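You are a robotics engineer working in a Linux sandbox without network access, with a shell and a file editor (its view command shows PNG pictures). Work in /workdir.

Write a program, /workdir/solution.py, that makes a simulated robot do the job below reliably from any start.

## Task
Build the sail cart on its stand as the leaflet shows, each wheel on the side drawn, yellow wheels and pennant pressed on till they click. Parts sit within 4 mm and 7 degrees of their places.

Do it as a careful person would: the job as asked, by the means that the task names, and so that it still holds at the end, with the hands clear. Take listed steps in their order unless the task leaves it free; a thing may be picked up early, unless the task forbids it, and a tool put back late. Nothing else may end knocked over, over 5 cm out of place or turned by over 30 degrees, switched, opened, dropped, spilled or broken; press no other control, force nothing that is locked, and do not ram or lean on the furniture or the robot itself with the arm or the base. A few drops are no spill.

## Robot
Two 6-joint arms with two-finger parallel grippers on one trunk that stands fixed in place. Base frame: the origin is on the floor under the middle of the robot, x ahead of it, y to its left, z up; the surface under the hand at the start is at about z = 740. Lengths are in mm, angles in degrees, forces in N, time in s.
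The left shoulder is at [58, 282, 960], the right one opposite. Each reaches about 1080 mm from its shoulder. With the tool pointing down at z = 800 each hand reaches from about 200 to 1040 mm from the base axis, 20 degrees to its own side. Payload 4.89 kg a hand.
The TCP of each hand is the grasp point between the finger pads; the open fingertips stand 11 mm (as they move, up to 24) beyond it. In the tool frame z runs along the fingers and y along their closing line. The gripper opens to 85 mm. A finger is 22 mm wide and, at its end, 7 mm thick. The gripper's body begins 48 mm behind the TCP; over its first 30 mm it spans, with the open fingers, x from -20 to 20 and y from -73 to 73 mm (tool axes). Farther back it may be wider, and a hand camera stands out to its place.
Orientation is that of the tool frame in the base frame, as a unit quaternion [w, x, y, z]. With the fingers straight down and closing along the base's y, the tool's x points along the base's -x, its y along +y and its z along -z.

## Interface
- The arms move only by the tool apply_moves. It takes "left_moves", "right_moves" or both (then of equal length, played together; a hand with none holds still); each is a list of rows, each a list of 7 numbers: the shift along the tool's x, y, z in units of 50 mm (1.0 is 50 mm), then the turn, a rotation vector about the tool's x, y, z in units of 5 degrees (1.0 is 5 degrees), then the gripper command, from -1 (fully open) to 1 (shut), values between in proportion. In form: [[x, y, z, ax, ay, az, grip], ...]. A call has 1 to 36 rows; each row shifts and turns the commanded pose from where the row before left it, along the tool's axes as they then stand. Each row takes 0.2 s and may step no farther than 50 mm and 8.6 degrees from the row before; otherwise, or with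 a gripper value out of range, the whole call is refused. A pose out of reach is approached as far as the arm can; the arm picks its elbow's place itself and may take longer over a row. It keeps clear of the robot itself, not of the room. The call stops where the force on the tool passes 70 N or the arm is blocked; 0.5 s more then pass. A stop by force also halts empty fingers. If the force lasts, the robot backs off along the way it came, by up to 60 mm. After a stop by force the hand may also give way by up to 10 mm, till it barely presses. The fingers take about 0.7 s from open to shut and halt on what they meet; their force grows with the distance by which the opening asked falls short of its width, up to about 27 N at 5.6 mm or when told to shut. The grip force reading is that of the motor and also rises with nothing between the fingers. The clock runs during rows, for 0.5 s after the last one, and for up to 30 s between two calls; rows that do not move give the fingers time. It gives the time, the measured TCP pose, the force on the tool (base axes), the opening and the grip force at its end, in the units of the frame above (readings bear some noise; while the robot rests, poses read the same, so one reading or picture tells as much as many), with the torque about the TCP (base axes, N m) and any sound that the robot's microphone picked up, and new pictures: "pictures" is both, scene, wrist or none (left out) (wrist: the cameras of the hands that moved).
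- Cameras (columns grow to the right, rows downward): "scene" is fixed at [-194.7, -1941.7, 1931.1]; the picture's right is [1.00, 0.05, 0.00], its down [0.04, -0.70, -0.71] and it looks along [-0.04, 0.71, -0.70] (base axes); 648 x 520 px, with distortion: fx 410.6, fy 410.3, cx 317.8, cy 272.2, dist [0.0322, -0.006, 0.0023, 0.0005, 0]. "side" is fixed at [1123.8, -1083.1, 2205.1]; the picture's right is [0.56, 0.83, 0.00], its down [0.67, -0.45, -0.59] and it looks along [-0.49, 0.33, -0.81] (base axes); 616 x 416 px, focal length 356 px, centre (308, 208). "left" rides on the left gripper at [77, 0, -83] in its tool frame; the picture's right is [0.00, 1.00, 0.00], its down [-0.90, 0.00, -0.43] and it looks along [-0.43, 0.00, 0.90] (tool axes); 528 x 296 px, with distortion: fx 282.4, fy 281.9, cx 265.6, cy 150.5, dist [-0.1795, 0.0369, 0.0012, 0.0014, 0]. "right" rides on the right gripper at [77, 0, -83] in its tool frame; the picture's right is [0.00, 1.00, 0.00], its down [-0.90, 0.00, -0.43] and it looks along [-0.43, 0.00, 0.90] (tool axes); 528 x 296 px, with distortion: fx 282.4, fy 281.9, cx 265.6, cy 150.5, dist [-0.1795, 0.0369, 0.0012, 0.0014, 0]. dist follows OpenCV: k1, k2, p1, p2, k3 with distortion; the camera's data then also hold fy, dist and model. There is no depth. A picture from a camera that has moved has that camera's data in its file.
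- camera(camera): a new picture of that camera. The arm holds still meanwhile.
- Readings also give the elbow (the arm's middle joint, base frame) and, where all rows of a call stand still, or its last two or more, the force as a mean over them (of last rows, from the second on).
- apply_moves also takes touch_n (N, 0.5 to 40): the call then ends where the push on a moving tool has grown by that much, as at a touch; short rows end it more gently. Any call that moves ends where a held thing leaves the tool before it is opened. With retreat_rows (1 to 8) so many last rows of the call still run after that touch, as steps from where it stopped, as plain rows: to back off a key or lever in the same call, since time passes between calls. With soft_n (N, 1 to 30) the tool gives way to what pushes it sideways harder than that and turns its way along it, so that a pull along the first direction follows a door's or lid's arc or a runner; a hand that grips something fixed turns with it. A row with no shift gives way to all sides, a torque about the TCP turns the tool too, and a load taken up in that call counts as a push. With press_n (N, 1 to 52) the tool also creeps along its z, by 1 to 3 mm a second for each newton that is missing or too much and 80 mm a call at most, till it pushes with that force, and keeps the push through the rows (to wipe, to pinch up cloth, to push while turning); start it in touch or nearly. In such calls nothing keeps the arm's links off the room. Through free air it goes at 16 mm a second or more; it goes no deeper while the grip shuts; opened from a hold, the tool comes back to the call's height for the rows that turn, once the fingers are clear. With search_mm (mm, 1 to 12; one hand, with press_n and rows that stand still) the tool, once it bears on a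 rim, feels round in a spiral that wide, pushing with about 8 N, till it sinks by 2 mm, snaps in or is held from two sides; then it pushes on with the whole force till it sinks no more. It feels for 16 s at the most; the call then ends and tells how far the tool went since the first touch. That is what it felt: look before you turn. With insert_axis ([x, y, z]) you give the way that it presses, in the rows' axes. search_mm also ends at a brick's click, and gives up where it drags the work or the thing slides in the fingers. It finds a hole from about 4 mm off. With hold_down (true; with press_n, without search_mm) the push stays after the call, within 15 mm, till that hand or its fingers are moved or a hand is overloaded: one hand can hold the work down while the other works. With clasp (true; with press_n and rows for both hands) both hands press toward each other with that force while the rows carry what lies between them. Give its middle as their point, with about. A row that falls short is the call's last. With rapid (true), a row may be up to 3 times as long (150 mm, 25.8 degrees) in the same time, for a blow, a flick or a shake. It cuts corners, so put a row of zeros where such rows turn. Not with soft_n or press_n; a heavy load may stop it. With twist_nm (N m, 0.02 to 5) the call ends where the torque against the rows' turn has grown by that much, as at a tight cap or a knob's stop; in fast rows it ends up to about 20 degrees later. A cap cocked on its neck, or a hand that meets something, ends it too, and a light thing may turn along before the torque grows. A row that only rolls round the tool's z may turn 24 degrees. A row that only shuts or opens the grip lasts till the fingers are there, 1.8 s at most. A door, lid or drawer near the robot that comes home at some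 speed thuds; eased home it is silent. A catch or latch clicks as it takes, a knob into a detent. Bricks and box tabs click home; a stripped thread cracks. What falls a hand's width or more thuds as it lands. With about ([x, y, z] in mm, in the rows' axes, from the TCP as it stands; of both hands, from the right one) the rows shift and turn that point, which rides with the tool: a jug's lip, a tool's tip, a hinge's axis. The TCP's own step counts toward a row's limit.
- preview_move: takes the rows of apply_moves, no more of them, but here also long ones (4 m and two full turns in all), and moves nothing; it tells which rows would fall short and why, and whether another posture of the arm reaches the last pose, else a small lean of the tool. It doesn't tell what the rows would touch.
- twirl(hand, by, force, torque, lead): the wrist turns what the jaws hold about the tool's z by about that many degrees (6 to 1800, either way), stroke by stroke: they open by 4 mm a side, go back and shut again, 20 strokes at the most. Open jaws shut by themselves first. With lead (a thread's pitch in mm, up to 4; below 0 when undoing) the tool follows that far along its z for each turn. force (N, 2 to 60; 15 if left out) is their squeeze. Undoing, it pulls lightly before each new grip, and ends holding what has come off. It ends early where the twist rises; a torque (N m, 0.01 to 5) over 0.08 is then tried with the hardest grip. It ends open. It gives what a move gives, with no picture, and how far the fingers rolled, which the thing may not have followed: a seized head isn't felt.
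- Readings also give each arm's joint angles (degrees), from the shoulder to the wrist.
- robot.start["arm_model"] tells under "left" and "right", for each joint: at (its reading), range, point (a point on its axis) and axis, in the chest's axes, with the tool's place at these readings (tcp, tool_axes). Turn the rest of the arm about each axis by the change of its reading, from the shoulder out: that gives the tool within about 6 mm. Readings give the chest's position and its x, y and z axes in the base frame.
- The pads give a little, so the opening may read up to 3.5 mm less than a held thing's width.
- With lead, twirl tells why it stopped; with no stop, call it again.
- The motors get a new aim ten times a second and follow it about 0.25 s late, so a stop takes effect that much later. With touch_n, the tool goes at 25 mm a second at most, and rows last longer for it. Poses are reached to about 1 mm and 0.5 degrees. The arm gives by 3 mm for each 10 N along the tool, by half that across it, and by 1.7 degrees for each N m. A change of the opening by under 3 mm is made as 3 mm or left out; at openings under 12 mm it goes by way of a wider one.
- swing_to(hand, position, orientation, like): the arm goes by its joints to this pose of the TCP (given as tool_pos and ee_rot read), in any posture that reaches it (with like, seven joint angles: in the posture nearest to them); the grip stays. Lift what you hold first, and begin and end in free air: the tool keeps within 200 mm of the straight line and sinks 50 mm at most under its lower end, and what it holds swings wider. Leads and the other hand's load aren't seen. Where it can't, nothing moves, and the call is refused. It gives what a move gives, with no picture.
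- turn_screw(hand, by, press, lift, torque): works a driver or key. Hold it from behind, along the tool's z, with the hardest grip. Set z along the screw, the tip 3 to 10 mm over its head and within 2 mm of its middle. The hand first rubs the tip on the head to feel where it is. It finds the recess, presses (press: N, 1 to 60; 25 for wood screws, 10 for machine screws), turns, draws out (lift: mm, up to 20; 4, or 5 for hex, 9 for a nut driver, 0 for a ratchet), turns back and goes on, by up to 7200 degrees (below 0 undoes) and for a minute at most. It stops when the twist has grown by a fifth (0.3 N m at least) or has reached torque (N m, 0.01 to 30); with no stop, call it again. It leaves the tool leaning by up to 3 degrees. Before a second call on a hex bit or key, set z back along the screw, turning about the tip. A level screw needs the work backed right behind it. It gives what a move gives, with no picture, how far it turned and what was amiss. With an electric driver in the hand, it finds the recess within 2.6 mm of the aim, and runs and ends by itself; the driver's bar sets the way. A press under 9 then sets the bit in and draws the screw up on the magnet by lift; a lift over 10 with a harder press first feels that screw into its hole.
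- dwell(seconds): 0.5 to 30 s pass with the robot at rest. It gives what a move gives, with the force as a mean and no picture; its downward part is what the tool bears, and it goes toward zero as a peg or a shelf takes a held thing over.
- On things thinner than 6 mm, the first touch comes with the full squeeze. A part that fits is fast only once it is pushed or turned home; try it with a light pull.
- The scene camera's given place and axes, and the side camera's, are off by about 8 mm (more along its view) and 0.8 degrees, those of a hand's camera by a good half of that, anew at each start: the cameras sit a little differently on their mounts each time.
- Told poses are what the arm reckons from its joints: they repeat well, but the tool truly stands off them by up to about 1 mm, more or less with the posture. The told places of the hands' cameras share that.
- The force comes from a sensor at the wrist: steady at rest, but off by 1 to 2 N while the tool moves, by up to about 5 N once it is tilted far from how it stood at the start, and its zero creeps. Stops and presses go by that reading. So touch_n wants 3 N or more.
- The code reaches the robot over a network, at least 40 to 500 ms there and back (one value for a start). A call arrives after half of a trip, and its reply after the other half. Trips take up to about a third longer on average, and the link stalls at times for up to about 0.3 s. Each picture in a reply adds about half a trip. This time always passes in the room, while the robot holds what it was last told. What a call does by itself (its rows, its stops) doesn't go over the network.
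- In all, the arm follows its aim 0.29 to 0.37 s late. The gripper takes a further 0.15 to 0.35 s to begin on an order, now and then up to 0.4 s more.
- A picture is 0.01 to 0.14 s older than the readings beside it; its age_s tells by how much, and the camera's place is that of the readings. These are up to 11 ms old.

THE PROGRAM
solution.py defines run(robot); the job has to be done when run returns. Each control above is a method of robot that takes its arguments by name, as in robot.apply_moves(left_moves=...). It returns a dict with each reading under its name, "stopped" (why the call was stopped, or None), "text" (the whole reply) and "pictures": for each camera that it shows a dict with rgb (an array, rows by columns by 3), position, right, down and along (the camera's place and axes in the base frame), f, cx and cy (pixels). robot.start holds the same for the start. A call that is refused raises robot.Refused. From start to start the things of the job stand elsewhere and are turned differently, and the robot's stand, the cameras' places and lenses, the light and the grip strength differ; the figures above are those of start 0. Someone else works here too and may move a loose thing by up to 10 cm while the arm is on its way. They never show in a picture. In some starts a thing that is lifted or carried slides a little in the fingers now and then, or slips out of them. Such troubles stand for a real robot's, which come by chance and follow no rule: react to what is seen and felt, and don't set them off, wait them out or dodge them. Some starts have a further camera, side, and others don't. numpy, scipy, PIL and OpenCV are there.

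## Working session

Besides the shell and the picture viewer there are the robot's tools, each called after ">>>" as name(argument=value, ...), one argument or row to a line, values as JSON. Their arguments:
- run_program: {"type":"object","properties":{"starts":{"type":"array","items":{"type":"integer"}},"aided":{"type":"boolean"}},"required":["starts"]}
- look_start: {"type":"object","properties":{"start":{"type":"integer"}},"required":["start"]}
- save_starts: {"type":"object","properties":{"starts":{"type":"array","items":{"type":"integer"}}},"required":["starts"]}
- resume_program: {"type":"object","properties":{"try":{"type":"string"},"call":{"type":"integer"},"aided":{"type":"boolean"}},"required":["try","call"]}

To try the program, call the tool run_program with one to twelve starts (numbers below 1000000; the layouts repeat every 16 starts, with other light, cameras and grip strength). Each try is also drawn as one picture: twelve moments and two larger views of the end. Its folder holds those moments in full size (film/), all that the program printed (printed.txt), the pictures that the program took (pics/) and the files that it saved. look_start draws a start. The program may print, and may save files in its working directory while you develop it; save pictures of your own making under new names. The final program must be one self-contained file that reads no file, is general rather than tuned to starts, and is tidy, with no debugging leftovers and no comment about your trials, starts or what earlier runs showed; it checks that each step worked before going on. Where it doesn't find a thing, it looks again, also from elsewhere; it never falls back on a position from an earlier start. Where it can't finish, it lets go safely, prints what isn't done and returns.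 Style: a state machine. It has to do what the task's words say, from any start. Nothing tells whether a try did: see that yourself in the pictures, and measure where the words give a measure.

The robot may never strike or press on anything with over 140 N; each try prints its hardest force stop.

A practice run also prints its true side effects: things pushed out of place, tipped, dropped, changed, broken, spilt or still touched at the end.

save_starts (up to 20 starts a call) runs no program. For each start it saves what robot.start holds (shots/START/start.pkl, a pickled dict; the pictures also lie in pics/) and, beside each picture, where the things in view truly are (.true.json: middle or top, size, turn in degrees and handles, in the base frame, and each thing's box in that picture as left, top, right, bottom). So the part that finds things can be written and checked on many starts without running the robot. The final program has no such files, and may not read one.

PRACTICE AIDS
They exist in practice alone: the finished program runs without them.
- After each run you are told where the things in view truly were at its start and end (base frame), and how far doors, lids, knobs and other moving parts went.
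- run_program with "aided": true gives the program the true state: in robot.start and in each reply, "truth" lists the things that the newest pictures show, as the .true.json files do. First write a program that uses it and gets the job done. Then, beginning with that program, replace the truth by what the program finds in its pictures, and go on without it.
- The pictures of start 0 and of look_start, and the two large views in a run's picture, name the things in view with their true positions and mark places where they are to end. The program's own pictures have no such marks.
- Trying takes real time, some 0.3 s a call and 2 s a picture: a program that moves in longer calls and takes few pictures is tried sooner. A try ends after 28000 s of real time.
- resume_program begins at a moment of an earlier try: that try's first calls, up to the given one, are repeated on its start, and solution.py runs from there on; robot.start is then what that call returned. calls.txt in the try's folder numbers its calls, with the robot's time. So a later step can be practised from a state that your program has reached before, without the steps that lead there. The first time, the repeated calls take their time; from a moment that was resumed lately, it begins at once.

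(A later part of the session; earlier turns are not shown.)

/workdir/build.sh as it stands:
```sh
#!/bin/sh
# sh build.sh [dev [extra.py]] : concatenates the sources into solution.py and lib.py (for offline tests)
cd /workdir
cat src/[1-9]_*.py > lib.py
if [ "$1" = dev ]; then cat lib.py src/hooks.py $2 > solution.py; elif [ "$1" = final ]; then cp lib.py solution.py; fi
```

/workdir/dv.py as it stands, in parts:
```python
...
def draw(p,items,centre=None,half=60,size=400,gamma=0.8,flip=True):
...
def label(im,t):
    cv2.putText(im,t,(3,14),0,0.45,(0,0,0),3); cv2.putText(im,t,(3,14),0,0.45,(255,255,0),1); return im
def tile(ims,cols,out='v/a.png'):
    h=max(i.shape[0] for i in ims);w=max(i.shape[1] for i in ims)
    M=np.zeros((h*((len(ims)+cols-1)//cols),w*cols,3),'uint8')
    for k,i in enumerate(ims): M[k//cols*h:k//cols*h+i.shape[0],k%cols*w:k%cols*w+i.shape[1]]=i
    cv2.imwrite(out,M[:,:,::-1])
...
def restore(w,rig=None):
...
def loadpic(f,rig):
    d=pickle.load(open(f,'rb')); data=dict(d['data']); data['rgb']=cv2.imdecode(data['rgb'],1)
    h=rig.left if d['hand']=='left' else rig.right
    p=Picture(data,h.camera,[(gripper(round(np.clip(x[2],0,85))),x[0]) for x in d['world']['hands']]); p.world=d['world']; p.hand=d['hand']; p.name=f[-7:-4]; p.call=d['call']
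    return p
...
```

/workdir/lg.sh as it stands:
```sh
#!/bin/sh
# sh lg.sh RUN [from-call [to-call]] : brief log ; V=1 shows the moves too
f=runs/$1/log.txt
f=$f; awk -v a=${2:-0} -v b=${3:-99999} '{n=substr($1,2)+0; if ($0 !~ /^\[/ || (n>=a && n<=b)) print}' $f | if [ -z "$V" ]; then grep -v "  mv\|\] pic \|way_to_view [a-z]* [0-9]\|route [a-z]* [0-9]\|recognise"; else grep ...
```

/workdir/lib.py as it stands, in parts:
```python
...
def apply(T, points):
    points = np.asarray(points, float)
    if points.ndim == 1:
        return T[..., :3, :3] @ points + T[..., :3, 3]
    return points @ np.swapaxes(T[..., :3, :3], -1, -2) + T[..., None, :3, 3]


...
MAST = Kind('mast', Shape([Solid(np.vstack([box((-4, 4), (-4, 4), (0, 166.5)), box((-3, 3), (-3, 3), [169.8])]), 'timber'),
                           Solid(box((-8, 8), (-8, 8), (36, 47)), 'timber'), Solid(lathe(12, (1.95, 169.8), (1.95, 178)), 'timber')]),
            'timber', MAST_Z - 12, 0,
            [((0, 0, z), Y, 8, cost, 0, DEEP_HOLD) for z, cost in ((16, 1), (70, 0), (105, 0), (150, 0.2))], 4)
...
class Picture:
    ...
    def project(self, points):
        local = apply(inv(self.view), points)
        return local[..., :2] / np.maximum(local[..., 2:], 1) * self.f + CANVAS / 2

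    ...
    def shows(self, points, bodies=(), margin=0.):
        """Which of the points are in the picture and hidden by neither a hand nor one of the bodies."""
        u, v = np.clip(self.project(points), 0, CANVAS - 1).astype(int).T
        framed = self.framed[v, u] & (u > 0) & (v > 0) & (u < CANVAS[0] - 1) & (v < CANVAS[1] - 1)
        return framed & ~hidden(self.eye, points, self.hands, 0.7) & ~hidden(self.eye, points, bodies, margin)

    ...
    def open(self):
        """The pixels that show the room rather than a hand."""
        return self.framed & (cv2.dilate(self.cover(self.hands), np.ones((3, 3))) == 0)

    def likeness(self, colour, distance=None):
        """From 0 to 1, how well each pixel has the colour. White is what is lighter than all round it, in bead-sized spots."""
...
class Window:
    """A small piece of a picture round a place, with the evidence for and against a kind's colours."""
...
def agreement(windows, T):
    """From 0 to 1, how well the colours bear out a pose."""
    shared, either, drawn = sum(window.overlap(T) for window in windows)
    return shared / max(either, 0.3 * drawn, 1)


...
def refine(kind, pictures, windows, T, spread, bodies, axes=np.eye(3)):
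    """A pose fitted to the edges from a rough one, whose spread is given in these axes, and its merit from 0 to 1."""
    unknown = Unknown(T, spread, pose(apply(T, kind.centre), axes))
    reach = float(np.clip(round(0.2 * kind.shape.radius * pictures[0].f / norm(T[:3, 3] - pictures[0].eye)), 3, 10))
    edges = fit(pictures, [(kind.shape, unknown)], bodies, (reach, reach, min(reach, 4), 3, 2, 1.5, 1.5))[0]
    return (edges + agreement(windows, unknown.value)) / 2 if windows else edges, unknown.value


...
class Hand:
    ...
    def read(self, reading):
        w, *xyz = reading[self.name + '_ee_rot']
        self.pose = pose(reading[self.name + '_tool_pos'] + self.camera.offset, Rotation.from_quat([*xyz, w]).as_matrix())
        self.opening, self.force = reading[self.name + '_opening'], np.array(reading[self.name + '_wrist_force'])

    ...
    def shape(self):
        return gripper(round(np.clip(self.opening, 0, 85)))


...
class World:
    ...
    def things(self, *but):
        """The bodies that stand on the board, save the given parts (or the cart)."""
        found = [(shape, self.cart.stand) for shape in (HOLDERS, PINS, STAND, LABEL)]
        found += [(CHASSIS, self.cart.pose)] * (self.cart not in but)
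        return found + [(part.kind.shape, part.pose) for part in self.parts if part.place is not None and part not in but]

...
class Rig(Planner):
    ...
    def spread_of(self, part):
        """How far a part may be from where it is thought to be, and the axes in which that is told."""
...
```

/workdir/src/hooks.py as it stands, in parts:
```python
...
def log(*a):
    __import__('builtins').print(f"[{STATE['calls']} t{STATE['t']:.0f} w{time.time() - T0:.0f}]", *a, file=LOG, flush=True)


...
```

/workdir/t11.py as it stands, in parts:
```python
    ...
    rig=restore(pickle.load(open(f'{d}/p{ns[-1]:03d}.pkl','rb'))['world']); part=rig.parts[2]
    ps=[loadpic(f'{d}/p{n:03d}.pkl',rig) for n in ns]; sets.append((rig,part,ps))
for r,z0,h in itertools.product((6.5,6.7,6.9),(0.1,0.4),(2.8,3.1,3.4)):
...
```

```bash
cd /workdir && cp -r src bak/src_015 && du -sh runs && df -h . | tail -1 && for r in runs/015_start*; do echo $r; grep "relocate mast\|recognise mast" $r/log.txt | awk '{printf "%s%s ", substr($4,3,1), $6}'; echo; done; for r in runs/015_start*; do echo $r; grep "\] measure" $r/log.txt | sed 's/.*cart \[//; s/\].*//' | awk '{printf "(%.1f %.1f %.1f) ", $1, $4, $5}'; echo; done
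```

```text
2.3G	runs
/dev/vda        252G  3.7G   78G   5% /
runs/015_start16
l0.68 l0.68 l0.65 c0.39 l0.67 l0.62 l0.45 
runs/015_start17
l0.65 c0.70 l0.66 c0.70 l0.70 l0.65 c0.38 l0.66 l0.55 
runs/015_start18
l0.60 c0.65 l0.61 c0.65 l0.65 c0.31 l0.60 c0.46 l0.66 l0.37 
runs/015_start19
l0.58 c0.62 l0.58 c0.62 l0.67 l0.58 c0.27 l0.63 l0.37 
runs/015_start20
c0.15 c0.11 c0.24 c0.26 c0.18 c0.20 c0.10 c0.28 l0.62 c0.55 l0.63 c0.54 l0.65 c0.55 l0.66 l0.66 c0.42 l0.60 l0.38 
runs/015_start21
l0.67 l0.67 l0.70 l0.64 c0.47 l0.66 l0.43 
runs/015_start22
l0.62 c0.67 l0.64 c0.68 l0.71 l0.63 c0.45 l0.70 l0.44 
runs/015_start26
l0.66 l0.67 l0.53 c0.32 l0.51 c0.31 l0.44 c0.29 l0.20 c0.23 c0.43 c0.44 c0.80 l0.79 l0.80 l0.64 c0.79 l0.53 c0.79 l0.79 l0.73 l0.80 l0.78 l0.79 l0.80 l0.79 l0.79 l0.79 l0.79 l0.78 l0.80 l0.80 l0.80 l0.77 
runs/015_start28
l0.62 c0.67 l0.63 c0.67 l0.65 c0.36 l0.65 c0.34 l0.63 c0.45 l0.59 l0.41 
runs/015_start29
l0.58 c0.63 l0.59 c0.63 l0.57 c0.61 l0.67 l0.58 c0.51 l0.60 l0.49 
runs/015_start34
l0.65 c0.69 l0.66 c0.69 l0.68 l0.65 c0.46 l0.64 l0.38 l0.49 
runs/015_start42

runs/015_start16
(-0.3 0.1 0.1) (-0.6 -0.0 -0.1) (-0.2 0.4 0.1) (-0.3 0.1 -0.1) (-0.2 0.1 -0.0) (-0.6 -0.1 -0.1) (-0.4 -0.0 -0.1) (-0.2 0.1 -0.1) (-0.0 -0.1 -0.1) (1.2 -0.1 -0.1) (1.6 -0.1 -0.1) (2.8 -0.2 -0.1) (0.1 0.1 0.1) (0.1 0.0 0.0) (0.1 0.3 0.1) (0.4 -0.0 -0.3) (0.1 -0.2 0.0) (0.3 -0.1 -0.1) (0.6 -0.5 -1.6) (0.4 0.3 -0.3) (0.1 0.1 0.1) (0.5 0.0 0.3) (-0.2 0.5 -0.1) 
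runs/015_start17
(0.1 0.1 0.1) (0.5 0.1 0.0) (1.1 0.3 0.1) (0.4 0.3 -0.0) (0.1 -0.1 -0.0) (0.4 0.1 0.1) (0.3 -0.1 0.1) (0.5 -0.1 0.0) (0.4 -0.0 -0.1) (0.4 -0.2 -0.0) (0.8 -0.1 -0.1) (1.5 -0.1 -0.0) (1.5 0.1 -0.1) (1.3 0.0 0.2) (1.4 0.1 -0.0) (0.9 -0.0 -0.2) (1.0 0.1 -0.1) (0.9 0.1 -0.0) (1.0 -0.1 -0.7) (1.0 0.4 -0.1) (1.2 0.8 0.1) (0.9 1.0 0.7) 
runs/015_start18
(-0.4 0.1 0.1) (-0.0 0.5 -0.2) (0.7 0.0 0.0) (0.4 0.3 -0.2) (0.4 -0.1 -0.1) (0.2 -0.1 -0.0) (0.4 -0.1 -0.0) (0.5 0.0 -0.1) (0.5 -0.1 0.0) (0.3 -0.1 -0.1) (0.8 -0.2 -0.0) (0.7 0.1 -0.1) (2.3 0.0 -0.1) (0.3 0.2 0.2) (0.8 0.4 0.2) (0.7 0.4 -0.2) (0.7 0.0 -0.0) (1.0 0.1 0.0) (1.0 0.1 0.1) (1.1 0.5 0.0) (1.3 0.4 0.2) (0.9 0.6 -0.0) (0.6 0.5 -0.8) 
runs/015_start19
(0.1 -0.0 -0.4) (-0.4 0.1 -0.0) (-0.0 0.4 0.2) (0.1 0.1 0.0) (0.1 -0.1 -0.0) (0.0 -0.2 0.0) (0.0 -0.1 0.0) (0.1 -0.3 0.0) (0.2 0.0 -0.1) (-1.2 -0.1 0.1) (-0.9 -0.1 0.1) (0.7 -0.2 -0.0) (0.5 0.3 -0.1) (0.5 -0.1 0.1) (0.6 0.0 -0.2) (0.6 -0.2 -0.1) (0.4 -0.1 0.0) (1.1 -0.9 0.2) (1.6 0.2 0.2) (3.0 1.0 -0.4) (3.6 0.5 1.4) (3.1 0.2 0.9) 
runs/015_start20
(-0.0 0.3 -0.0) (-0.2 0.5 -0.2) (0.1 0.1 0.2) (-0.3 0.3 -0.1) (0.1 -0.2 0.1) (-0.1 0.0 0.2) (0.1 0.1 -0.2) (-0.1 -0.0 0.1) (-0.1 0.0 0.0) (0.4 -0.0 0.1) (0.1 0.3 0.0) (-0.9 -0.1 0.1) (-0.9 0.4 -0.2) (-1.1 0.1 0.1) (-0.7 0.3 0.2) (-0.8 0.1 -0.1) (-0.8 -0.1 0.2) (-0.6 -0.0 0.0) (-0.2 -0.3 -0.7) (-0.2 0.4 -0.3) (0.1 0.3 1.6) (0.1 0.2 1.4) 
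runs/015_start21
(-0.2 0.3 -0.1) (-1.3 -0.0 -0.0) (-0.4 0.3 0.1) (-0.2 -0.1 -0.0) (0.0 -0.1 0.0) (-0.3 -0.1 -0.1) (-0.1 0.0 -0.1) (-0.4 0.1 0.0) (-0.0 -0.1 -0.0) (0.6 -0.3 -0.0) (0.9 -0.0 0.1) (1.5 -0.2 -0.1) (2.2 0.3 -0.0) (1.9 -0.2 -0.1) (1.6 0.2 -0.1) (1.9 0.2 -0.2) (1.9 0.1 -0.1) (1.6 -0.1 -0.1) (2.2 -0.3 -0.1) (1.6 -0.2 -0.2) (1.6 0.8 0.2) (1.4 0.4 -0.3) 
runs/015_start22
(-0.0 0.3 0.1) (-0.6 0.2 0.0) (0.2 0.5 0.1) (0.2 0.1 -0.0) (0.2 0.1 -0.1) (0.3 0.2 0.0) (0.3 0.2 -0.1) (0.5 -0.1 -0.0) (0.5 0.2 -0.1) (1.0 -0.0 -0.0) (1.1 0.2 0.1) (1.6 -0.0 -0.1) (-0.6 0.3 -0.1) (-0.3 -0.1 0.1) (-0.3 0.3 -0.2) (-0.2 -0.0 -0.1) (-0.2 0.2 0.2) (0.0 0.0 0.1) (0.3 0.7 0.9) (1.3 0.6 0.2) (0.7 0.1 -0.3) (1.0 0.8 0.1) 
runs/015_start26
(-0.0 0.3 0.1) (-1.2 0.1 0.0) (-0.5 0.5 0.1) (-0.5 -0.0 -0.0) (-0.2 0.1 -0.0) (-0.3 -0.1 -0.2) (-0.2 -0.1 0.0) (-0.5 0.1 -0.1) (-0.2 0.1 -0.1) (-0.0 -0.0 -0.1) (0.2 -0.1 0.0) (0.1 0.0 0.1) (1.8 -0.1 -0.1) (0.5 0.1 -0.1) (0.5 -0.2 -0.1) (0.2 0.0 -0.0) (0.6 -0.5 -0.3) (0.5 0.2 0.1) (0.7 -0.1 -0.3) (0.5 0.1 0.2) 
runs/015_start28
(-0.1 0.1 0.1) (0.7 0.7 -0.0) (0.7 0.2 0.0) (0.9 0.8 0.1) (0.7 0.1 -0.1) (0.5 -0.1 0.1) (0.5 0.1 -0.1) (0.2 -0.1 0.0) (-0.1 0.1 -0.1) (0.8 -0.2 0.1) (0.9 0.1 -0.0) (2.9 -0.1 0.1) (-0.9 0.3 -0.1) (-0.9 0.0 0.0) (-1.0 0.4 0.1) (-0.9 -0.0 -0.0) (-1.0 -0.0 0.1) (-0.8 0.3 0.1) (-0.5 0.1 0.3) (-0.9 0.7 0.4) (-0.5 1.1 -0.4) (-0.7 0.5 -0.4) (-0.7 0.4 0.1) 
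runs/015_start29
(0.2 0.1 0.1) (-0.0 0.3 0.0) (0.2 0.1 0.1) (-0.2 0.3 0.1) (0.3 0.1 0.0) (0.4 -0.0 0.0) (0.8 0.0 -0.0) (0.5 0.1 0.0) (0.8 0.0 -0.0) (1.3 0.1 -0.0) (1.6 -0.0 0.0) (3.0 -0.1 0.1) (-0.0 0.2 0.0) (0.2 0.1 -0.0) (0.1 0.3 -0.0) (-0.1 0.1 -0.3) (0.1 0.3 -0.3) (-0.8 -0.1 -0.1) (-0.3 -0.1 -1.7) (-0.9 0.4 -0.3) (-0.5 -0.0 0.6) (-0.6 0.5 -0.1) (-1.3 0.5 2.1) 
runs/015_start34
(-0.3 0.3 0.1) (-0.6 0.3 -0.0) (-0.2 0.5 0.2) (-0.5 0.1 0.0) (-0.5 -0.1 -0.0) (-0.3 0.1 0.1) (-0.2 0.1 0.0) (-0.9 0.1 -0.0) (-0.5 -0.0 -0.0) (-0.2 -0.1 0.0) (0.2 -0.1 -0.1) (1.8 0.1 -0.0) (0.1 0.3 0.1) (0.1 0.2 0.2) (0.1 0.2 -0.0) (0.6 0.0 -0.2) (0.7 0.2 0.1) (0.9 0.1 -0.1) (2.6 -0.8 2.5) (1.1 0.2 0.3) (0.9 0.2 -0.1) 
runs/015_start42
```

```bash
cd /workdir && sh build.sh && W=220 sh lg.sh 015_start26 | grep -n "mast" | head -40; cat > t16.py <<'E'
# colour statistics of the mast where the program had it
from dv import *
import sys,re
ims=[]
for d in sorted(glob.glob('runs/015_start*')):
    L=open(d+'/log.txt').read().split('\n')
    sets=[]
    for i,l in enumerate(L):
        if 'moved' in l and any('mast' in x and ('relocate' in x or 'recognise' in x) for x in L[i-1:i]):
            sets.append(eval(l[l.rindex('['):]))
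    for ps in sets[:5]:
        n=max(ps)
        try: w=pickle.load(open(f'{d}/p{n+1:03d}.pkl','rb'))['world']
        except Exception: continue
        w0=pickle.load(open(f'{d}/p{n:03d}.pkl','rb'))['world']
        rig=restore(w0); part=rig.parts[8]
        if part.place is None: continue
        pics=[loadpic(f'{d}/p{k:03d}.pkl',rig) for k in ps]
        bodies=rig.things(part); sp,ax=rig.spread_of(part)
        wins=[Window(p,MAST,part.centre,15,bodies) for p in pics]
        m,T=refine(MAST,pics,wins,part.pose,sp,bodies,ax)
        ag=agreement(wins,T)
        hs=[]
        for p in pics:
            pts=apply(T,np.c_[np.zeros((30,2)),np.linspace(5,160,30)]); pts=pts[p.shows(pts,bodies,1)]
            if len(pts)==0: continue
            u=p.project(pts).astype(int); c=cv2.cvtColor(p.rgb[u[:,1],u[:,0]][None],cv2.COLOR_RGB2HSV)[0]
            hs.append(np.median(c,0).round(2))
        print(d[-2:],ps,'%.2f edges %.2f agree %.2f'%(m,2*m-ag,ag),[x.tolist() for x in np.round(np.array(hs,float),2)],flush=True)
E
python3 t16.py
```

```text
306:[613] STATE inspect mast#8
307:[621] relocate mast 0.66 [874.9 -45.3 750.5] z[-0. 0. 1.] x[ 0.01 -1. 0. ] (1.0s)
309:[621] STATE plan mast#8
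310:[621] plan_pick mast r (1, 12, 0) w8 z[-0.5 0. -0.9] c0.5 lean30 (1.1s)
311:[621] STATE pick mast#8
312:[625] still_there mast True (0.0s)
313:[625] relocate mast 0.67 [874.6 -45.4 751.6] z[0. 0. 1.] x[ 0.01 -1. 0. ] (1.6s)
315:[629] STATE carry mast#8
316:[629] plan_carry mast ('r (1, 12, 0) w8 z[-0.5 0. -0.9] c0.2 lean30', None) (0.1s)
317:[631] STATE align mast#8
319:[639] relocate mast 0.53 [774.5 126.6 820.5] z[ 0.01 -0. 1. ] x[-0.05 -1. 0. ] (2.8s)
322:[639] TROUBLE the mast is not seen in the hand
323:[639] STATE recover mast#8
324:[639] STATE carry mast#8
325:[641] plan_carry mast ('r (1, 12, 0) w8 z[-0.5 0. -0.9] c0.4 lean30', None) (0.1s)
326:[643] STATE align mast#8
328:[651] relocate mast 0.51 [773.6 126.7 820.5] z[ 0. -0. 1.] x[-0.02 -1. -0. ] (3.2s)
331:[651] TROUBLE the mast is not seen in the hand
332:[651] STATE recover mast#8
333:[651] STATE carry mast#8
334:[653] plan_carry mast ('r (1, 12, 0) w8 z[-0.5 0. -0.9] c0.4 lean30', None) (0.0s)
335:[655] STATE align mast#8
337:[662] relocate mast 0.44 [774.3 126.1 821.1] z[0. 0. 1.] x[-0.03 -1. 0. ] (1.0s)
340:[662] TROUBLE the mast is not seen in the hand
341:[662] STATE recover mast#8
342:[662] STATE set_down mast#8
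343:[662] parking mast [741.3 329.2 833.3] z[ 0.25 0.43 -0.87] x[0.44 0.75 0.49] (0.0s)
347:[672] STATE choose mast#8
348:[672] STATE inspect mast#8
349:[680] relocate mast 0.20 [740.2 353.6 774.6] z[0. 0. 1.] x[-0.94 -0.35 0. ] (0.8s)
351:[680] STATE choose mast#8
352:[680] STATE search mast#8
353:[692] relocate mast 0.79 [750.2 338.9 759.9] z[ 0.52 0.85 -0.03] x[-0.86 0.52 -0.02] (0.7s)
355:[692] STATE choose mast#8
356:[692] STATE inspect mast#8
357:[698] relocate mast 0.80 [749.8 338.8 760.1] z[ 0.52 0.85 -0.03] x[-0.85 0.52 -0.02] (0.8s)
359:[698] STATE plan mast#8
360:[698] plan_pick mast None (0.2s)
361:[698] STATE nudge mast#8
362:[700] presses mast ['l -90 w0 z[-1. 0. 0.] c0.8 lean30', 'l -90 w0 z[0. 1. 0.] c0.8 lean15'] (0.2s)
16 [104, 105] 0.68 edges 0.70 agree 0.66 [[40.57, 0.32, 130.72], [41.33, 0.34, 108.22]]
16 [106, 104, 105] 0.68 edges 0.70 agree 0.66 [[43.31, 0.29, 100.96], [40.57, 0.32, 130.72], [41.33, 0.34, 108.22]]
16 [107, 108, 109] 0.65 edges 0.78 agree 0.53 [[43.4, 0.33, 102.67], [41.81, 0.31, 151.49], [42.02, 0.36, 89.6]]
16 [110, 111] 0.66 edges 0.81 agree 0.51 [[43.1, 0.3, 111.53], [41.22, 0.31, 144.71]]
16 [115, 116, 117] 0.62 edges 0.71 agree 0.53 [[41.55, 0.29, 151.17], [43.54, 0.35, 105.2], [41.78, 0.29, 125.84]]
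17 [106, 107] 0.65 edges 0.69 agree 0.62 [[42.7, 0.28, 156.25], [42.97, 0.32, 110.0]]
17 [108, 106, 107] 0.66 edges 0.69 agree 0.62 [[42.48, 0.28, 107.46], [42.85, 0.28, 156.27], [42.94, 0.32, 109.04]]
17 [109, 110, 111] 0.70 edges 0.82 agree 0.58 [[43.39, 0.3, 103.04], [40.78, 0.33, 131.29], [39.96, 0.33, 112.05]]
17 [112, 113] 0.65 edges 0.74 agree 0.55 [[43.74, 0.31, 116.62], [40.99, 0.3, 154.01]]
17 [117, 118, 119] 0.67 edges 0.79 agree 0.55 [[41.58, 0.26, 159.67], [41.68, 0.31, 128.87], [43.34, 0.27, 127.34]]
18 [118, 119] 0.60 edges 0.60 agree 0.61 [[40.62, 0.29, 140.0], [42.47, 0.3, 109.19]]
18 [120, 118, 119] 0.61 edges 0.60 agree 0.62 [[43.14, 0.27, 118.36], [40.61, 0.29, 140.0], [42.39, 0.31, 108.56]]
18 [121, 122, 123] 0.65 edges 0.76 agree 0.54 [[42.93, 0.32, 111.12], [41.25, 0.34, 87.45], [40.74, 0.32, 121.83]]
18 [124, 125] 0.59 edges 0.69 agree 0.49 [[44.01, 0.29, 115.08], [39.56, 0.29, 163.39]]
18 [129, 130, 131] 0.66 edges 0.78 agree 0.53 [[41.06, 0.29, 172.09], [42.64, 0.29, 124.9], [43.32, 0.28, 129.14]]
19 [111, 112] 0.58 edges 0.56 agree 0.59 [[38.98, 0.29, 139.3], [40.7, 0.3, 112.05]]
19 [113, 111, 112] 0.58 edges 0.56 agree 0.60 [[40.93, 0.27, 103.37], [38.98, 0.29, 139.3], [40.7, 0.3, 112.05]]
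19 [114, 115] 0.67 edges 0.77 agree 0.58 [[40.8, 0.28, 104.99], [39.27, 0.3, 117.36]]
19 [116, 117] 0.58 edges 0.60 agree 0.56 [[41.12, 0.3, 116.38], [41.06, 0.29, 146.03]]
19 [121, 122, 123] 0.64 edges 0.76 agree 0.52 [[39.85, 0.27, 156.93], [40.53, 0.25, 144.33], [40.42, 0.32, 118.96]]
20 [20, 21] 0.62 edges 0.71 agree 0.54 [[42.75, 0.24, 130.13], [46.53, 0.31, 112.04]]
20 [117, 118] 0.63 edges 0.72 agree 0.55 [[43.35, 0.27, 133.6], [43.19, 0.29, 113.51]]
20 [119, 117, 118] 0.65 edges 0.73 agree 0.57 [[42.3, 0.27, 114.1], [43.65, 0.25, 145.11], [43.19, 0.29, 113.51]]
20 [120, 121, 122] 0.66 edges 0.82 agree 0.51 [[45.93, 0.27, 105.45], [39.79, 0.27, 134.05], [48.4, 0.27, 116.59]]
20 [123, 124] 0.66 edges 0.76 agree 0.56 [[46.68, 0.25, 113.12], [38.11, 0.25, 156.15]]
21 [151, 152] 0.67 edges 0.73 agree 0.61 [[42.14, 0.3, 160.86], [41.54, 0.32, 116.12]]
21 [153, 151, 152] 0.67 edges 0.72 agree 0.62 [[42.37, 0.29, 118.71], [42.14, 0.29, 160.86], [41.54, 0.32, 116.12]]
21 [155, 156, 157] 0.70 edges 0.78 agree 0.61 [[41.6, 0.33, 121.53], [41.38, 0.3, 103.82], [40.85, 0.31, 133.8]]
21 [158, 159] 0.64 edges 0.77 agree 0.52 [[42.23, 0.31, 136.89], [40.79, 0.29, 177.44]]
21 [170, 171, 172] 0.66 edges 0.78 agree 0.54 [[40.78, 0.27, 197.66], [41.99, 0.33, 131.24], [41.64, 0.28, 144.64]]
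22 [121, 122] 0.62 edges 0.65 agree 0.60 [[41.91, 0.29, 156.53], [42.3, 0.31, 106.13]]
22 [123, 121, 122] 0.64 edges 0.66 agree 0.62 [[42.85, 0.29, 124.01], [41.9, 0.29, 156.53], [42.35, 0.31, 106.12]]
22 [124, 125, 126] 0.71 edges 0.83 agree 0.60 [[43.17, 0.32, 112.42], [41.03, 0.31, 152.04], [39.43, 0.35, 116.08]]
22 [127, 128] 0.62 edges 0.73 agree 0.52 [[42.91, 0.31, 132.6], [40.07, 0.3, 158.19]]
22 [132, 133, 134] 0.70 edges 0.82 agree 0.59 [[41.76, 0.29, 158.34], [41.54, 0.33, 118.64], [40.89, 0.34, 135.55]]
26 [115, 116] 0.66 edges 0.67 agree 0.65 [[37.11, 0.32, 152.15], [37.85, 0.35, 112.03]]
26 [117, 115, 116] 0.67 edges 0.69 agree 0.66 [[43.23, 0.18, 222.8], [37.38, 0.32, 152.15], [38.02, 0.35, 112.03]]
26 [118, 119, 120] 0.53 edges 0.70 agree 0.36 [[39.31, 0.29, 114.79], [39.45, 0.35, 101.63], [37.07, 0.33, 90.41]]
26 [121, 122, 123] 0.51 edges 0.70 agree 0.32 [[40.09, 0.29, 127.93], [43.01, 0.27, 123.95], [38.73, 0.41, 90.7]]
26 [124, 125, 126] 0.44 edges 0.70 agree 0.18 [[39.68, 0.29, 126.83], [40.62, 0.3, 102.53], [36.71, 0.32, 99.15]]
28 [115, 116] 0.62 edges 0.65 agree 0.59 [[43.76, 0.3, 107.76], [44.35, 0.27, 141.71]]
28 [117, 115, 116] 0.63 edges 0.67 agree 0.59 [[44.15, 0.27, 120.5], [43.76, 0.3, 107.76], [44.35, 0.27, 141.71]]
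28 [118, 119, 120] 0.65 edges 0.76 agree 0.55 [[45.46, 0.31, 109.31], [42.12, 0.29, 130.21], [43.95, 0.33, 90.65]]
28 [121, 122, 123] 0.65 edges 0.76 agree 0.54 [[44.57, 0.31, 96.9], [44.37, 0.31, 125.62], [42.22, 0.32, 122.66]]
28 [124, 125] 0.63 edges 0.75 agree 0.50 [[45.01, 0.29, 123.55], [43.06, 0.3, 151.47]]
29 [134, 135] 0.58 edges 0.64 agree 0.53 [[47.0, 0.31, 178.36], [48.42, 0.3, 104.19]]
29 [137, 138] 0.59 edges 0.82 agree 0.36 [[53.89, 0.24, 124.1], [52.01, 0.24, 164.15]]
29 [139, 137, 138] 0.57 edges 0.78 agree 0.36 [[51.71, 0.26, 118.71], [53.74, 0.24, 124.1], [52.01, 0.24, 164.15]]
29 [140, 141, 142] 0.67 edges 0.86 agree 0.47 [[46.78, 0.31, 131.5], [58.56, 0.22, 241.74], [47.34, 0.32, 115.78]]
29 [143, 144] 0.58 edges 0.79 agree 0.38 [[49.23, 0.29, 139.71], [68.43, 0.2, 245.52]]
34 [108, 109] 0.65 edges 0.65 agree 0.65 [[37.59, 0.33, 132.07], [38.06, 0.36, 114.43]]
34 [110, 108, 109] 0.65 edges 0.66 agree 0.65 [[37.46, 0.34, 119.92], [37.61, 0.33, 133.36], [37.84, 0.36, 114.33]]
34 [111, 112, 113] 0.68 edges 0.78 agree 0.57 [[40.93, 0.32, 112.81], [40.27, 0.34, 129.14], [40.65, 0.37, 99.36]]
34 [114, 115] 0.64 edges 0.76 agree 0.52 [[42.65, 0.3, 118.25], [40.03, 0.31, 176.07]]
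34 [119, 120, 121] 0.64 edges 0.72 agree 0.55 [[39.65, 0.31, 172.25], [42.01, 0.31, 123.87], [40.23, 0.35, 119.05]]
```

```bash
cd /workdir && cat > t17.py <<'E'
from dv import *
import sys
ims=[]
for d,ps in [('runs/015_start26',[118,119,120,124,125,126]),('runs/015_start29',[143,144]),('runs/015_start18',[118])]:
    for n in ps:
        w0=pickle.load(open(f'{d}/p{n:03d}.pkl','rb'))['world']; rig=restore(w0); part=rig.parts[8]
        p=loadpic(f'{d}/p{n:03d}.pkl',rig)
        a=draw(p,[],None,size=400)
        m=(p.likeness('timber')*255).astype('uint8'); m=cv2.resize(m,a.shape[1::-1])[::-1,::-1]
        ims+=[label(a,f'{d[-2:]} {n}'),np.dstack([m]*3)]
tile(ims,4)
E
python3 t17.py
```

```text
(no output)
```

View /workdir/v/a.png

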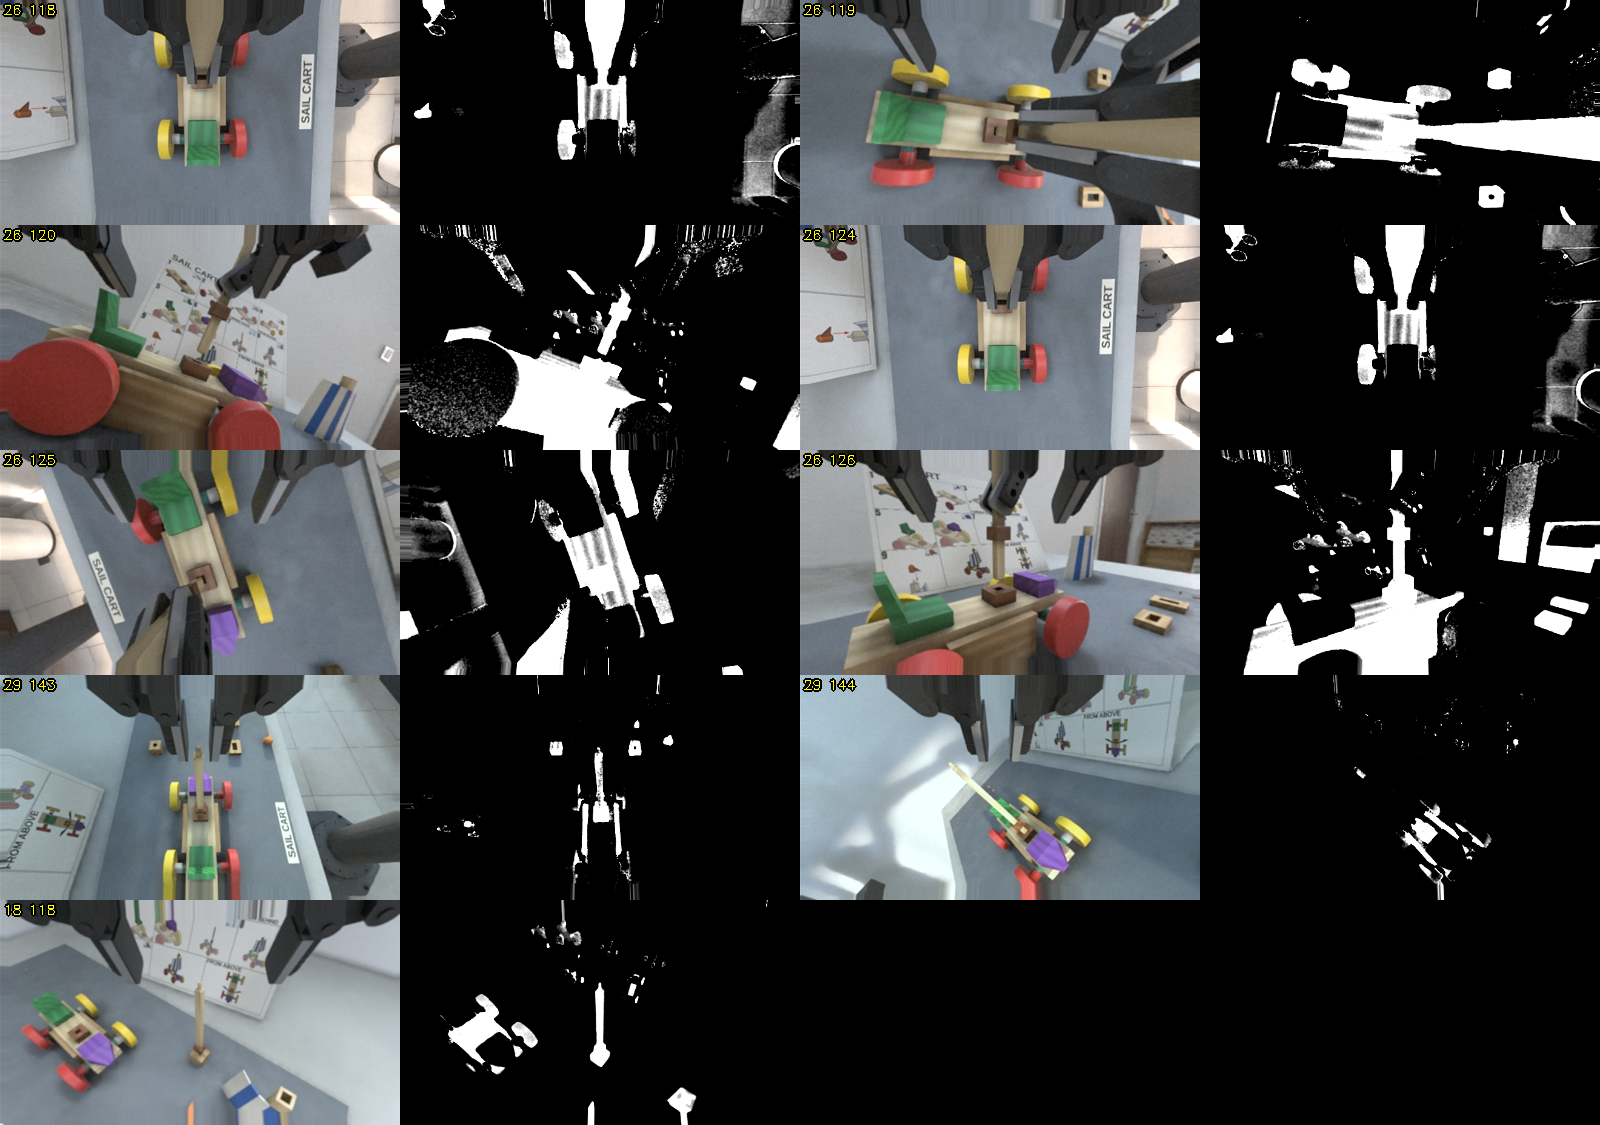

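```bash
cd /workdir && for k in sail pennant mast; do echo == $k; for r in runs/01[45]_start*; do awk -v k=$k -v r=$r '/STATE/{s=$5; p=$6} /\] measure/{ if (p ~ k && s=="check") {sub(/.*measure /,""); sub(/cart.*/,""); print r, $0} }' $r/log.txt; done | tr -s ' ' | cut -c6-; done
```

```text
== sail
014_start11 True [-0.34 0.11 1.7 -0.22 -0.58 -0.1 ] 
014_start13 True [-0.37 1.06 1.22 -0.96 -0.62 0.07] 
014_start14 True [-0.41 0.09 1.04 0.68 -0.79 -0.28] 
014_start15 True [ 0.39 0.78 -0.12 0. 0.09 -0.13] 
014_start3 True [-0.36 -0.49 0.27 -0.73 0.24 0.15] 
014_start4 True [-0.21 0.56 0.85 -1.01 -0.3 0.42] 
014_start5 True [ 0.01 -0.16 0.23 0.04 0.14 -0.32] 
014_start6 True [-0.52 0.33 1.04 -0.01 0.32 -0.35] 
014_start7 True [ 0.13 0.55 1.96 -0.03 -0.61 0.1 ] 
014_start8 True [-0.17 1.39 1.23 -0.38 -1.44 -0.07] 
014_start9 True [ 1.03 1.3 0.38 -1.4 0.99 -0.08] 
015_start16 True [-0.98 0.81 1.49 -0.75 -1.72 -0.09] 
015_start17 True [-0.03 0.09 0.79 -0.26 -0.12 -0.99] 
015_start18 True [-0.37 1.28 0.84 0.12 -0.57 -0.39] 
015_start19 True [ 1.26 -0.05 0.3 -0.74 0.24 0.23] 
015_start20 True [ 0.11 1.24 1.64 -0.77 -0.82 -0.11] 
015_start21 True [-0.04 0.02 1.36 -0.16 -0.2 -0.12] 
015_start22 True [ 1.19 -0.31 1.72 0.02 0.6 0.18] 
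015_start28 True [ 0.5 0.71 -0.36 -0.61 0.52 0.01] 
015_start29 True [ 0.1 0.85 1.92 -0.57 -1.7 0.12] 
015_start34 True [ 3.32 1.01 0.76 -1.1 1.84 -0.68] 
015_start34 True [ 3.49 0.93 0.91 -1.06 2.28 -0.49] 
== pennant
014_start11 True [-0.15 -0.16 0.4 -0.75 0.41 0.87] 
014_start13 True [ 0.62 -0.14 -0.68 0.72 -0.77 -0.17] 
014_start14 True [ 0.11 -0.46 -0.22 -0.75 -0.05 -0.1 ] 
014_start15 True [-0.34 -0.55 0.05 0.65 0.11 0.66] 
014_start3 True [-0.09 0.15 -0.36 -0.43 0.19 0.24] 
014_start4 True [-0.5 -0.23 -0.77 -1.59 -0.37 0.04] 
014_start5 True [-0.35 -0.63 -0.49 -1.15 0.05 0.54] 
014_start6 True [-0.15 -0.55 0.19 -0.09 -0.04 -0.07] 
014_start7 True [-0.46 -0.54 0.05 -0.89 -0.05 -0.29] 
014_start8 True [-0.9 -0.85 0.14 0.02 -0.01 1.3 ] 
014_start9 True [-0.77 -0.84 0.02 -0.49 -0.23 0.36] 
015_start16 True [ 0.13 0.08 -0.9 -0.08 0.65 0.5 ] 
015_start17 True [-0.2 -0.34 -0.68 -0.62 -0.13 0.03] 
015_start18 True [-0.29 -0.77 -0.01 -0.54 0.26 0.33] 
015_start19 True [-0.42 0.14 -0.26 0.11 0.24 -0.31] 
015_start20 True [-0.44 -0.82 -0.94 -0.87 -0.38 0.69] 
015_start21 True [ 0.12 0.04 0.16 0.54 0.23 -0.37] 
015_start22 True [-1.01 0.53 0.03 0.4 -0.21 -0.4 ] 
015_start28 True [-0.36 -0.95 0.29 -0.29 0.09 0.48] 
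015_start29 True [-0.45 -0.21 -0.76 -0.08 -0.81 -0.25] 
== mast
014_start11 True [ 0.68 0.03 -0.04 -0.07 -0.41 2.31] 
014_start13 True [-0.23 0.12 -0.27 -0.23 -0.03 -0.29] 
014_start14 True [-0.33 -0.06 0.05 -1.39 0.34 0.14] 
014_start15 True [ 0.03 0.06 0.22 0.38 0.15 -0.26] 
014_start3 True [-0.32 0.13 -0.07 0.07 0.2 -0.51] 
014_start4 True [ 0.15 0.04 -0.42 -0.21 -0.34 -1.45] 
014_start5 True [-0.4 0.31 0.29 0.46 -0.05 0.73] 
014_start6 True [ 0.41 0.14 0.24 -0.01 0.08 0.15] 
014_start7 True [ 0.13 -0.1 -0.17 -0.42 0.2 -0.47] 
014_start8 True [-0.24 -0.07 0.17 -0.08 0.2 -0.68] 
014_start9 True [-0.08 -0.03 -0.07 -0.22 -0.05 0.33] 
015_start16 True [ 0.07 0.05 -0.2 0.06 0.07 -1.43] 
015_start17 True [ 0.15 -0.06 0.23 -0.19 0.01 -0.18] 
015_start18 True [-0.22 -0.16 -0.64 -0.14 0.02 -3.06] 
015_start19 True [-0.15 0.23 -0.55 0.92 -0.05 -0.21] 
015_start20 True [-0.02 0.22 -0.33 0.04 -0.02 -0.28] 
015_start21 True [-0.07 -0.04 -0.69 -0.01 -0.01 -0.21] 
015_start22 True [ 0.06 -0.13 -0.4 0.01 -0.13 -0.4 ] 
015_start28 True [ 0.44 -0. -0.42 -0.1 -0.51 -0.82] 
015_start29 True [ 0.8 -0.07 0.21 0.15 -0.45 0.25] 
015_start34 True [-0.14 -0.2 -0.49 -0.04 0.13 -0.29] 
```

```bash
cd /workdir && W=250 sh lg.sh 015_start19 660 900 | grep -v "presses\|short\|moved" | head -60; V=1 W=200 sh lg.sh 015_start21 740 800 | head -90
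```

```text
[662] STATE release sail#9
[664] STATE check sail#9
[668] creep 2.9
[668] relocate mast 0.37 [676. 74.3 787.6] z[-0.01 0. 1. ] x[ 0. -1. 0.] (0.6s)
[668] relocate sail 0.76 [674.7 73.5 836.3] z[-0. 0.01 1. ] x[-0.01 -1. 0.01] (1.6s)
[668] measure True [ 1.26 -0.05 0.3 -0.74 0.24 0.23] cart [ 2.97 0.01 -0.41 1.04 -0.37 -0.28] base [ 0.02 0.09 -0.01 -0.25 -0.32 -0.53]
[668] STATE choose sail#9
[668] STATE inspect pennant#10
[675] relocate pennant 0.78 [ 643.9 -272.2 758.1] z[ 0.72 -0.7 -0. ] x[ 0.68 0.7 -0.19] (0.6s)
[675] STATE plan pennant#10
[675] plan_pick pennant r (0, 4, 5) w20 z[ 0. -1. 0.] c1.1 lean11 (1.0s)
[675] STATE pick pennant#10
[679] still_there pennant True (0.1s)
[679] relocate pennant 0.80 [ 644. -271.9 758.4] z[ 0.71 -0.7 -0.01] x[ 0.69 0.7 -0.19] (2.4s)
[683] STATE carry pennant#10
[683] plan_carry pennant ('r (0, 4, 5) w20 z[ 0. -1. 0.] c0.0 lean11', 'l (2, 8, 5.5) w2 z[-0.3 0. -1. ] c0.4 lean14') (0.3s)
[685] STATE hand_over pennant#10
[689] relocate pennant 0.84 [718. -58.3 785.8] z[0.66 0.24 0.71] x[-0.48 0.87 0.16] (0.1s)
[696] relocate pennant 0.85 [717.9 -58.6 786.1] z[0.66 0.24 0.71] x[-0.47 0.87 0.15] (0.2s)
[701] STATE carry pennant#10
[703] plan_carry pennant ('l (2, 8, 5.5) w2 z[-0.3 -0. -1. ] c0.4 lean14', None) (0.0s)
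[706] STATE align pennant#10
[715] creep 3.3
[715] relocate sail 0.67 [674.5 74. 836.9] z[ 0. -0. 1.] x[-0.01 -1. -0. ] (2.9s)
[715] relocate pennant 0.81 [671.9 75.7 975.1] z[-0.01 0.01 1. ] x[ 0. -1. 0.01] (0.1s)
[715] measure True [-1.39 -3.04 16.83 0.72 -0.58 0.51] cart [ 3.6 -0.2 -0.16 0.45 1.38 -0.28] base [-0.06 -0.47 0.47 -0.54 -1.5 -0.26]
[715] STATE insert pennant#10
[727] TEXT heard: snap
[728] STATE release pennant#10
[730] STATE check pennant#10
[734] creep 3.0
[734] relocate sail 0.73 [674.5 74.2 836.8] z[ 0. -0. 1.] x[-0.01 -1. -0. ] (0.9s)
[734] relocate pennant 0.85 [675.4 74.4 958.6] z[ 0. -0. 1.] x[-0.01 -1. -0. ] (0.1s)
[734] measure True [-0.42 0.14 -0.26 0.11 0.24 -0.31] cart [ 3.07 0.13 0.08 0.25 0.88 -0.38] base [ 0.06 -0.76 0.58 -0.51 -0.77 -0.08]
[734] STATE choose pennant#10
[734] STATE finish pennant#10
[740] mv r 1 [ 764.02 -114.43 804.18] err [ 0.25 -0.24 0.09] 0.1 F [ 2.5 1. -1.4] op 58.9
[741] mv r 6 [ 740.42 -130.73 830.18] err [-0.87 -0.17 0.19] 0.1 F [ 3.2 1.5 -1.6] op 58.9
[741] STATE carry nose#7
[743] mv r 16 [ 339.72 -399.53 1199.68] err [-0.28 0.47 -0.32] 0.2 F [ 1.2 -0.1 -0.6] op 58.9
[743] plan_carry nose ('l (0, 6, 0) w38 z[-0. 0. -1.] c0.0 lean0', None) (0.0s)
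[745] mv l 35 [723.78 -21.47 842.31] err [-0.27 0.39 -0.98] 0.4 F [ 0.2 -0.8 0.3] op 38.0
[745] STATE align nose#7
[746] mv r 1 [ 339.72 -399.53 1199.78] err [-0.14 0.24 -0.06] 0.1 F [ 0.9 0. -0.6] op 85.2
[747] pic 146 left
[749] mv r 17 [651.72 -24.53 875.08] err [-0.3 -0.28 0.49] 0.3 F [ 3.7 -0.4 -1.4] op 85.2
[750] pic 147 right
[752] mv r 14 [692.52 -61.13 851.38] err [ 0.3 -0.07 0.09] 0.3 F [ 1.2 2.2 -2. ] op 85.2
[753] pic 148 right
[753] creep 1.7
[753] relocate nose 0.75 [724.2 -24.1 816.4] z[-0.03 -0.02 1. ] x[-0.01 -1. -0.02] (0.8s)
[753] moved [ 0.11 0.11 -0.3 ] [-1.57 0.72 0.13] [146, 147, 148]
[753] measure True [-0.63 -0.29 17.5 1.36 1.09 -0.08] cart [ 1.65 0.07 -0.13 0.18 -0.07 -0.26]
[753] STATE insert nose#7
[755] mv r 18 [ 341.02 -400.63 1200.08] err [ 1.02 -0.63 0.08] 0.2 F [ 1. 0.3 -0.5] op 85.2
[756] mv l 2 [724.88 -20.97 842.51] err [ 0.11 0.54 -0.25] 0.2 F [ 0.8 -0.6 -0.9] op 38.0
[757] mv l 2 [724.78 -21.57 838.81] err [-0.01 -0.05 -0.05] 0.2 F [0.8 0.5 0.1] op 38.0
[758] mv l 2 [725.08 -21.87 837.41] err [ 0.29 -0.35 -0.25] 0.3 F [ 0.6 -0.4 0.2] op 38.0
[759] mv l 2 [725.18 -21.77 836.21] err [ 0.39 -0.25 -0.25] 0.3 F [0.5 0.5 0.1] op 38.0
[760] mv l 2 [725.18 -21.87 835.21] err [ 0.38 -0.35 -0.05] 0.5 F [ 0.8 -0.2 -0.1] op 38.0
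[761] mv l 2 [724.58 -20.97 836.71] err [-0.21 0.55 0.25] 0.3 F [ 0.8 0.8 -0.5] op 38.0
[762] mv l 2 [724.68 -21.27 835.61] err [-0.12 0.25 0.35] 0.2 F [ 0.7 0.5 -0.8] op 38.0
[763] mv l 2 [724.88 -21.17 836.51] err [0.09 0.35 0.05] 0.4 F [0.6 0.5 0. ] op 38.0
[764] mv l 2 [724.68 -21.17 835.61] err [-0.12 0.35 0.35] 0.5 F [ 0.9 0.1 -0.1] op 38.0
[765] mv l 7 {'touch_n': 3.5} [724.68 -21.67 828.31] err [-0.08 -0.31 -0.13] 0.2 F [ 0.6 0.4 -0.1] op 38.0
[765] short 3.5
[766] mv l 4 {'touch_n': 6} [724.88 -21.77 824.81] err [ 0.11 -0.41 0.21] 0.3 F [ 0.3 -0.7 2.3] op 38.0
[766] short 0.0
[766] STATE release nose#7
[767] mv l 1 [724.18 -21.97 823.91] err [-0.59 -0.61 -0.69] 0.2 F [0.3 0. 0. ] op 46.8
[768] mv l 6 [725.38 -21.37 861.91] err [-0.36 -0.45 -0.67] 0.2 F [ 0.6 0.5 -0.5] op 46.8
[768] STATE check nose#7
[769] pic 149 left
[771] mv l 23 [722.08 -40.47 872.91] err [-0.32 -0.12 -0.35] 0.2 F [-0.1 1.1 0.2] op 46.8
[772] pic 150 left
[772] creep 1.9
[772] relocate nose 0.87 [724.2 -24.7 799.1] z[-0.01 -0. 1. ] x[-0. -1. -0.] (0.1s)
[772] moved [-0.18 0.17 -0.08] [ 0.4 -0.6 0.37] [149, 150]
[772] measure True [-0.29 -0.11 -0.16 0.66 0.5 0.4 ] cart [ 1.9 0. -0.02 0.18 -0.16 -0.32]
[772] short -0.2
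[772] STATE choose nose#7
[772] STATE inspect mast#8
[774] mv l 17 [ 340.08 400.13 1199.41] err [ 0.08 0.13 -0.59] 0.2 F [ 0.3 0.8 -0.6] op 46.8
[776] mv r 15 [ 793.82 -165.13 976.88] err [ 0.31 0. -0.97] 0.1 F [ 1.1 0.8 -0.4] op 85.2
[777] pic 151 right
[779] mv r 21 [785.02 -78.43 961.88] err [0.02 0.1 0.14] 0.1 F [ 2.2 -1.2 -0.6] op 85.2
[780] pic 152 right
[780] relocate mast 0.67 [ 824.7 -145.1 750.8] z[0. 0. 1.] x[ 0. -1. 0.] (0.6s)
[780] moved [ 0.11 0.03 -0.22] [0.16 0.12 0.83] [151, 152]
[780] STATE plan mast#8
[780] plan_pick mast r (3, 12, 0) w8 z[ 0. 0. -1.] c0.4 lean0 (0.4s)
[780] STATE pick mast#8
[781] mv r 1 [785.02 -78.43 961.78] err [ 0.01 0.05 -0.03] 0.1 F [ 2.3 -1.2 -1.1] op 22.0
[783] mv r 11 [ 824.72 -145.63 951.48] err [-0.18 -0.6 0.21] 0.2 F [ 1.4 0.4 -0.6] op 22.0
[784] pic 153 right
[784] still_there mast True (0.0s)
[784] relocate mast 0.67 [ 824.8 -145.4 750.7] z[0. 0. 1.] x[-0. -1. 0.] (0.9s)
[784] moved [ 0.09 -0.14 -0.07] [-0.07 -0. -0.29] [153, 151, 152]
[785] mv r 3 [ 825.02 -145.33 924.68] err [ 0.06 -0.25 -0.52] 0.2 F [ 1.4 0.5 -0.6] op 22.0
[786] mv r 4 {'touch_n': 8} [ 824.92 -145.23 913.28] err [-0.03 -0.13 0.08] 0.2 F [ 1.2 0.4 -0.7] op 22.0
[787] mv r 1 [ 825.02 -145.23 913.18] err [ 0.07 -0.13 -0.02] 0.2 F [ 1.6 0.3 -0.9] op 8.0
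[788] mv r 6 [ 825.22 -144.83 951.68] err [0.27 0.27 0.48] 0.2 F [ 1.1 0.1 -1. ] op 8.0
[788] STATE carry mast#8
[788] plan_carry mast ('r (3, 12, 0) w8 z[-0. -0. -1.] c0.2 lean0', None) (0.0s)
[790] mv r 15 [724.22 26.17 982.38] err [-0.03 0.68 -0.12] 0.3 F [ 1. 0.4 -0.5] op 8.0
[790] STATE align mast#8
[791] mv l 1 [ 339.98 400.43 1199.51] err [-0.06 0.36 -0.2 ] 0.1 F [ 0.7 -0.1 0. ] op 85.2
[792] pic 154 right
[792] route left None (0.9s)
[794] mv l 36 [ 197.48 389.63 1217.71] err [-460.54 399.92 324.82] 170.6 F [ 1. -0.1 0. ] op 85.2
[794] TEXT left hand out of reach, approached as far as the arm can: row 7 (row 7: the arm would meet the robot's body; short by 4.0 mm and 0.0 degrees)
[795] mv l 4 [ 197.28 390.33 1199.01] err [-476.81 387.14 340.18] 170.5 F [ 0.3 0. -0.3] op 85.2
[795] TEXT left hand out of reach, approached as far as the arm can: row 2 (row 2: the arm would meet the robot's body; short by 21.0 mm and 0.0 degrees)
[795] TROUBLE the left hand fell short
[795] STATE recover mast#8
[795] STATE carry mast#8
[797] mv l 6 [ 340.38 400.13 1200.41] err [0.38 0.13 0.41] 0.4 F [ 0.1 0.6 -0.1] op 85.2
[797] plan_carry mast ('r (3, 12, 0) w8 z[-0. -0. -1.] c0.5 lean0', None) (0.0s)
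[799] mv r 3 [723.72 25.97 982.08] err [-0.53 0.48 -0.42] 0.3 F [ 1.1 0.2 -1. ] op 8.0
[799] STATE align mast#8
[800] pic 155 right
[800] route left None (1.3s)
```

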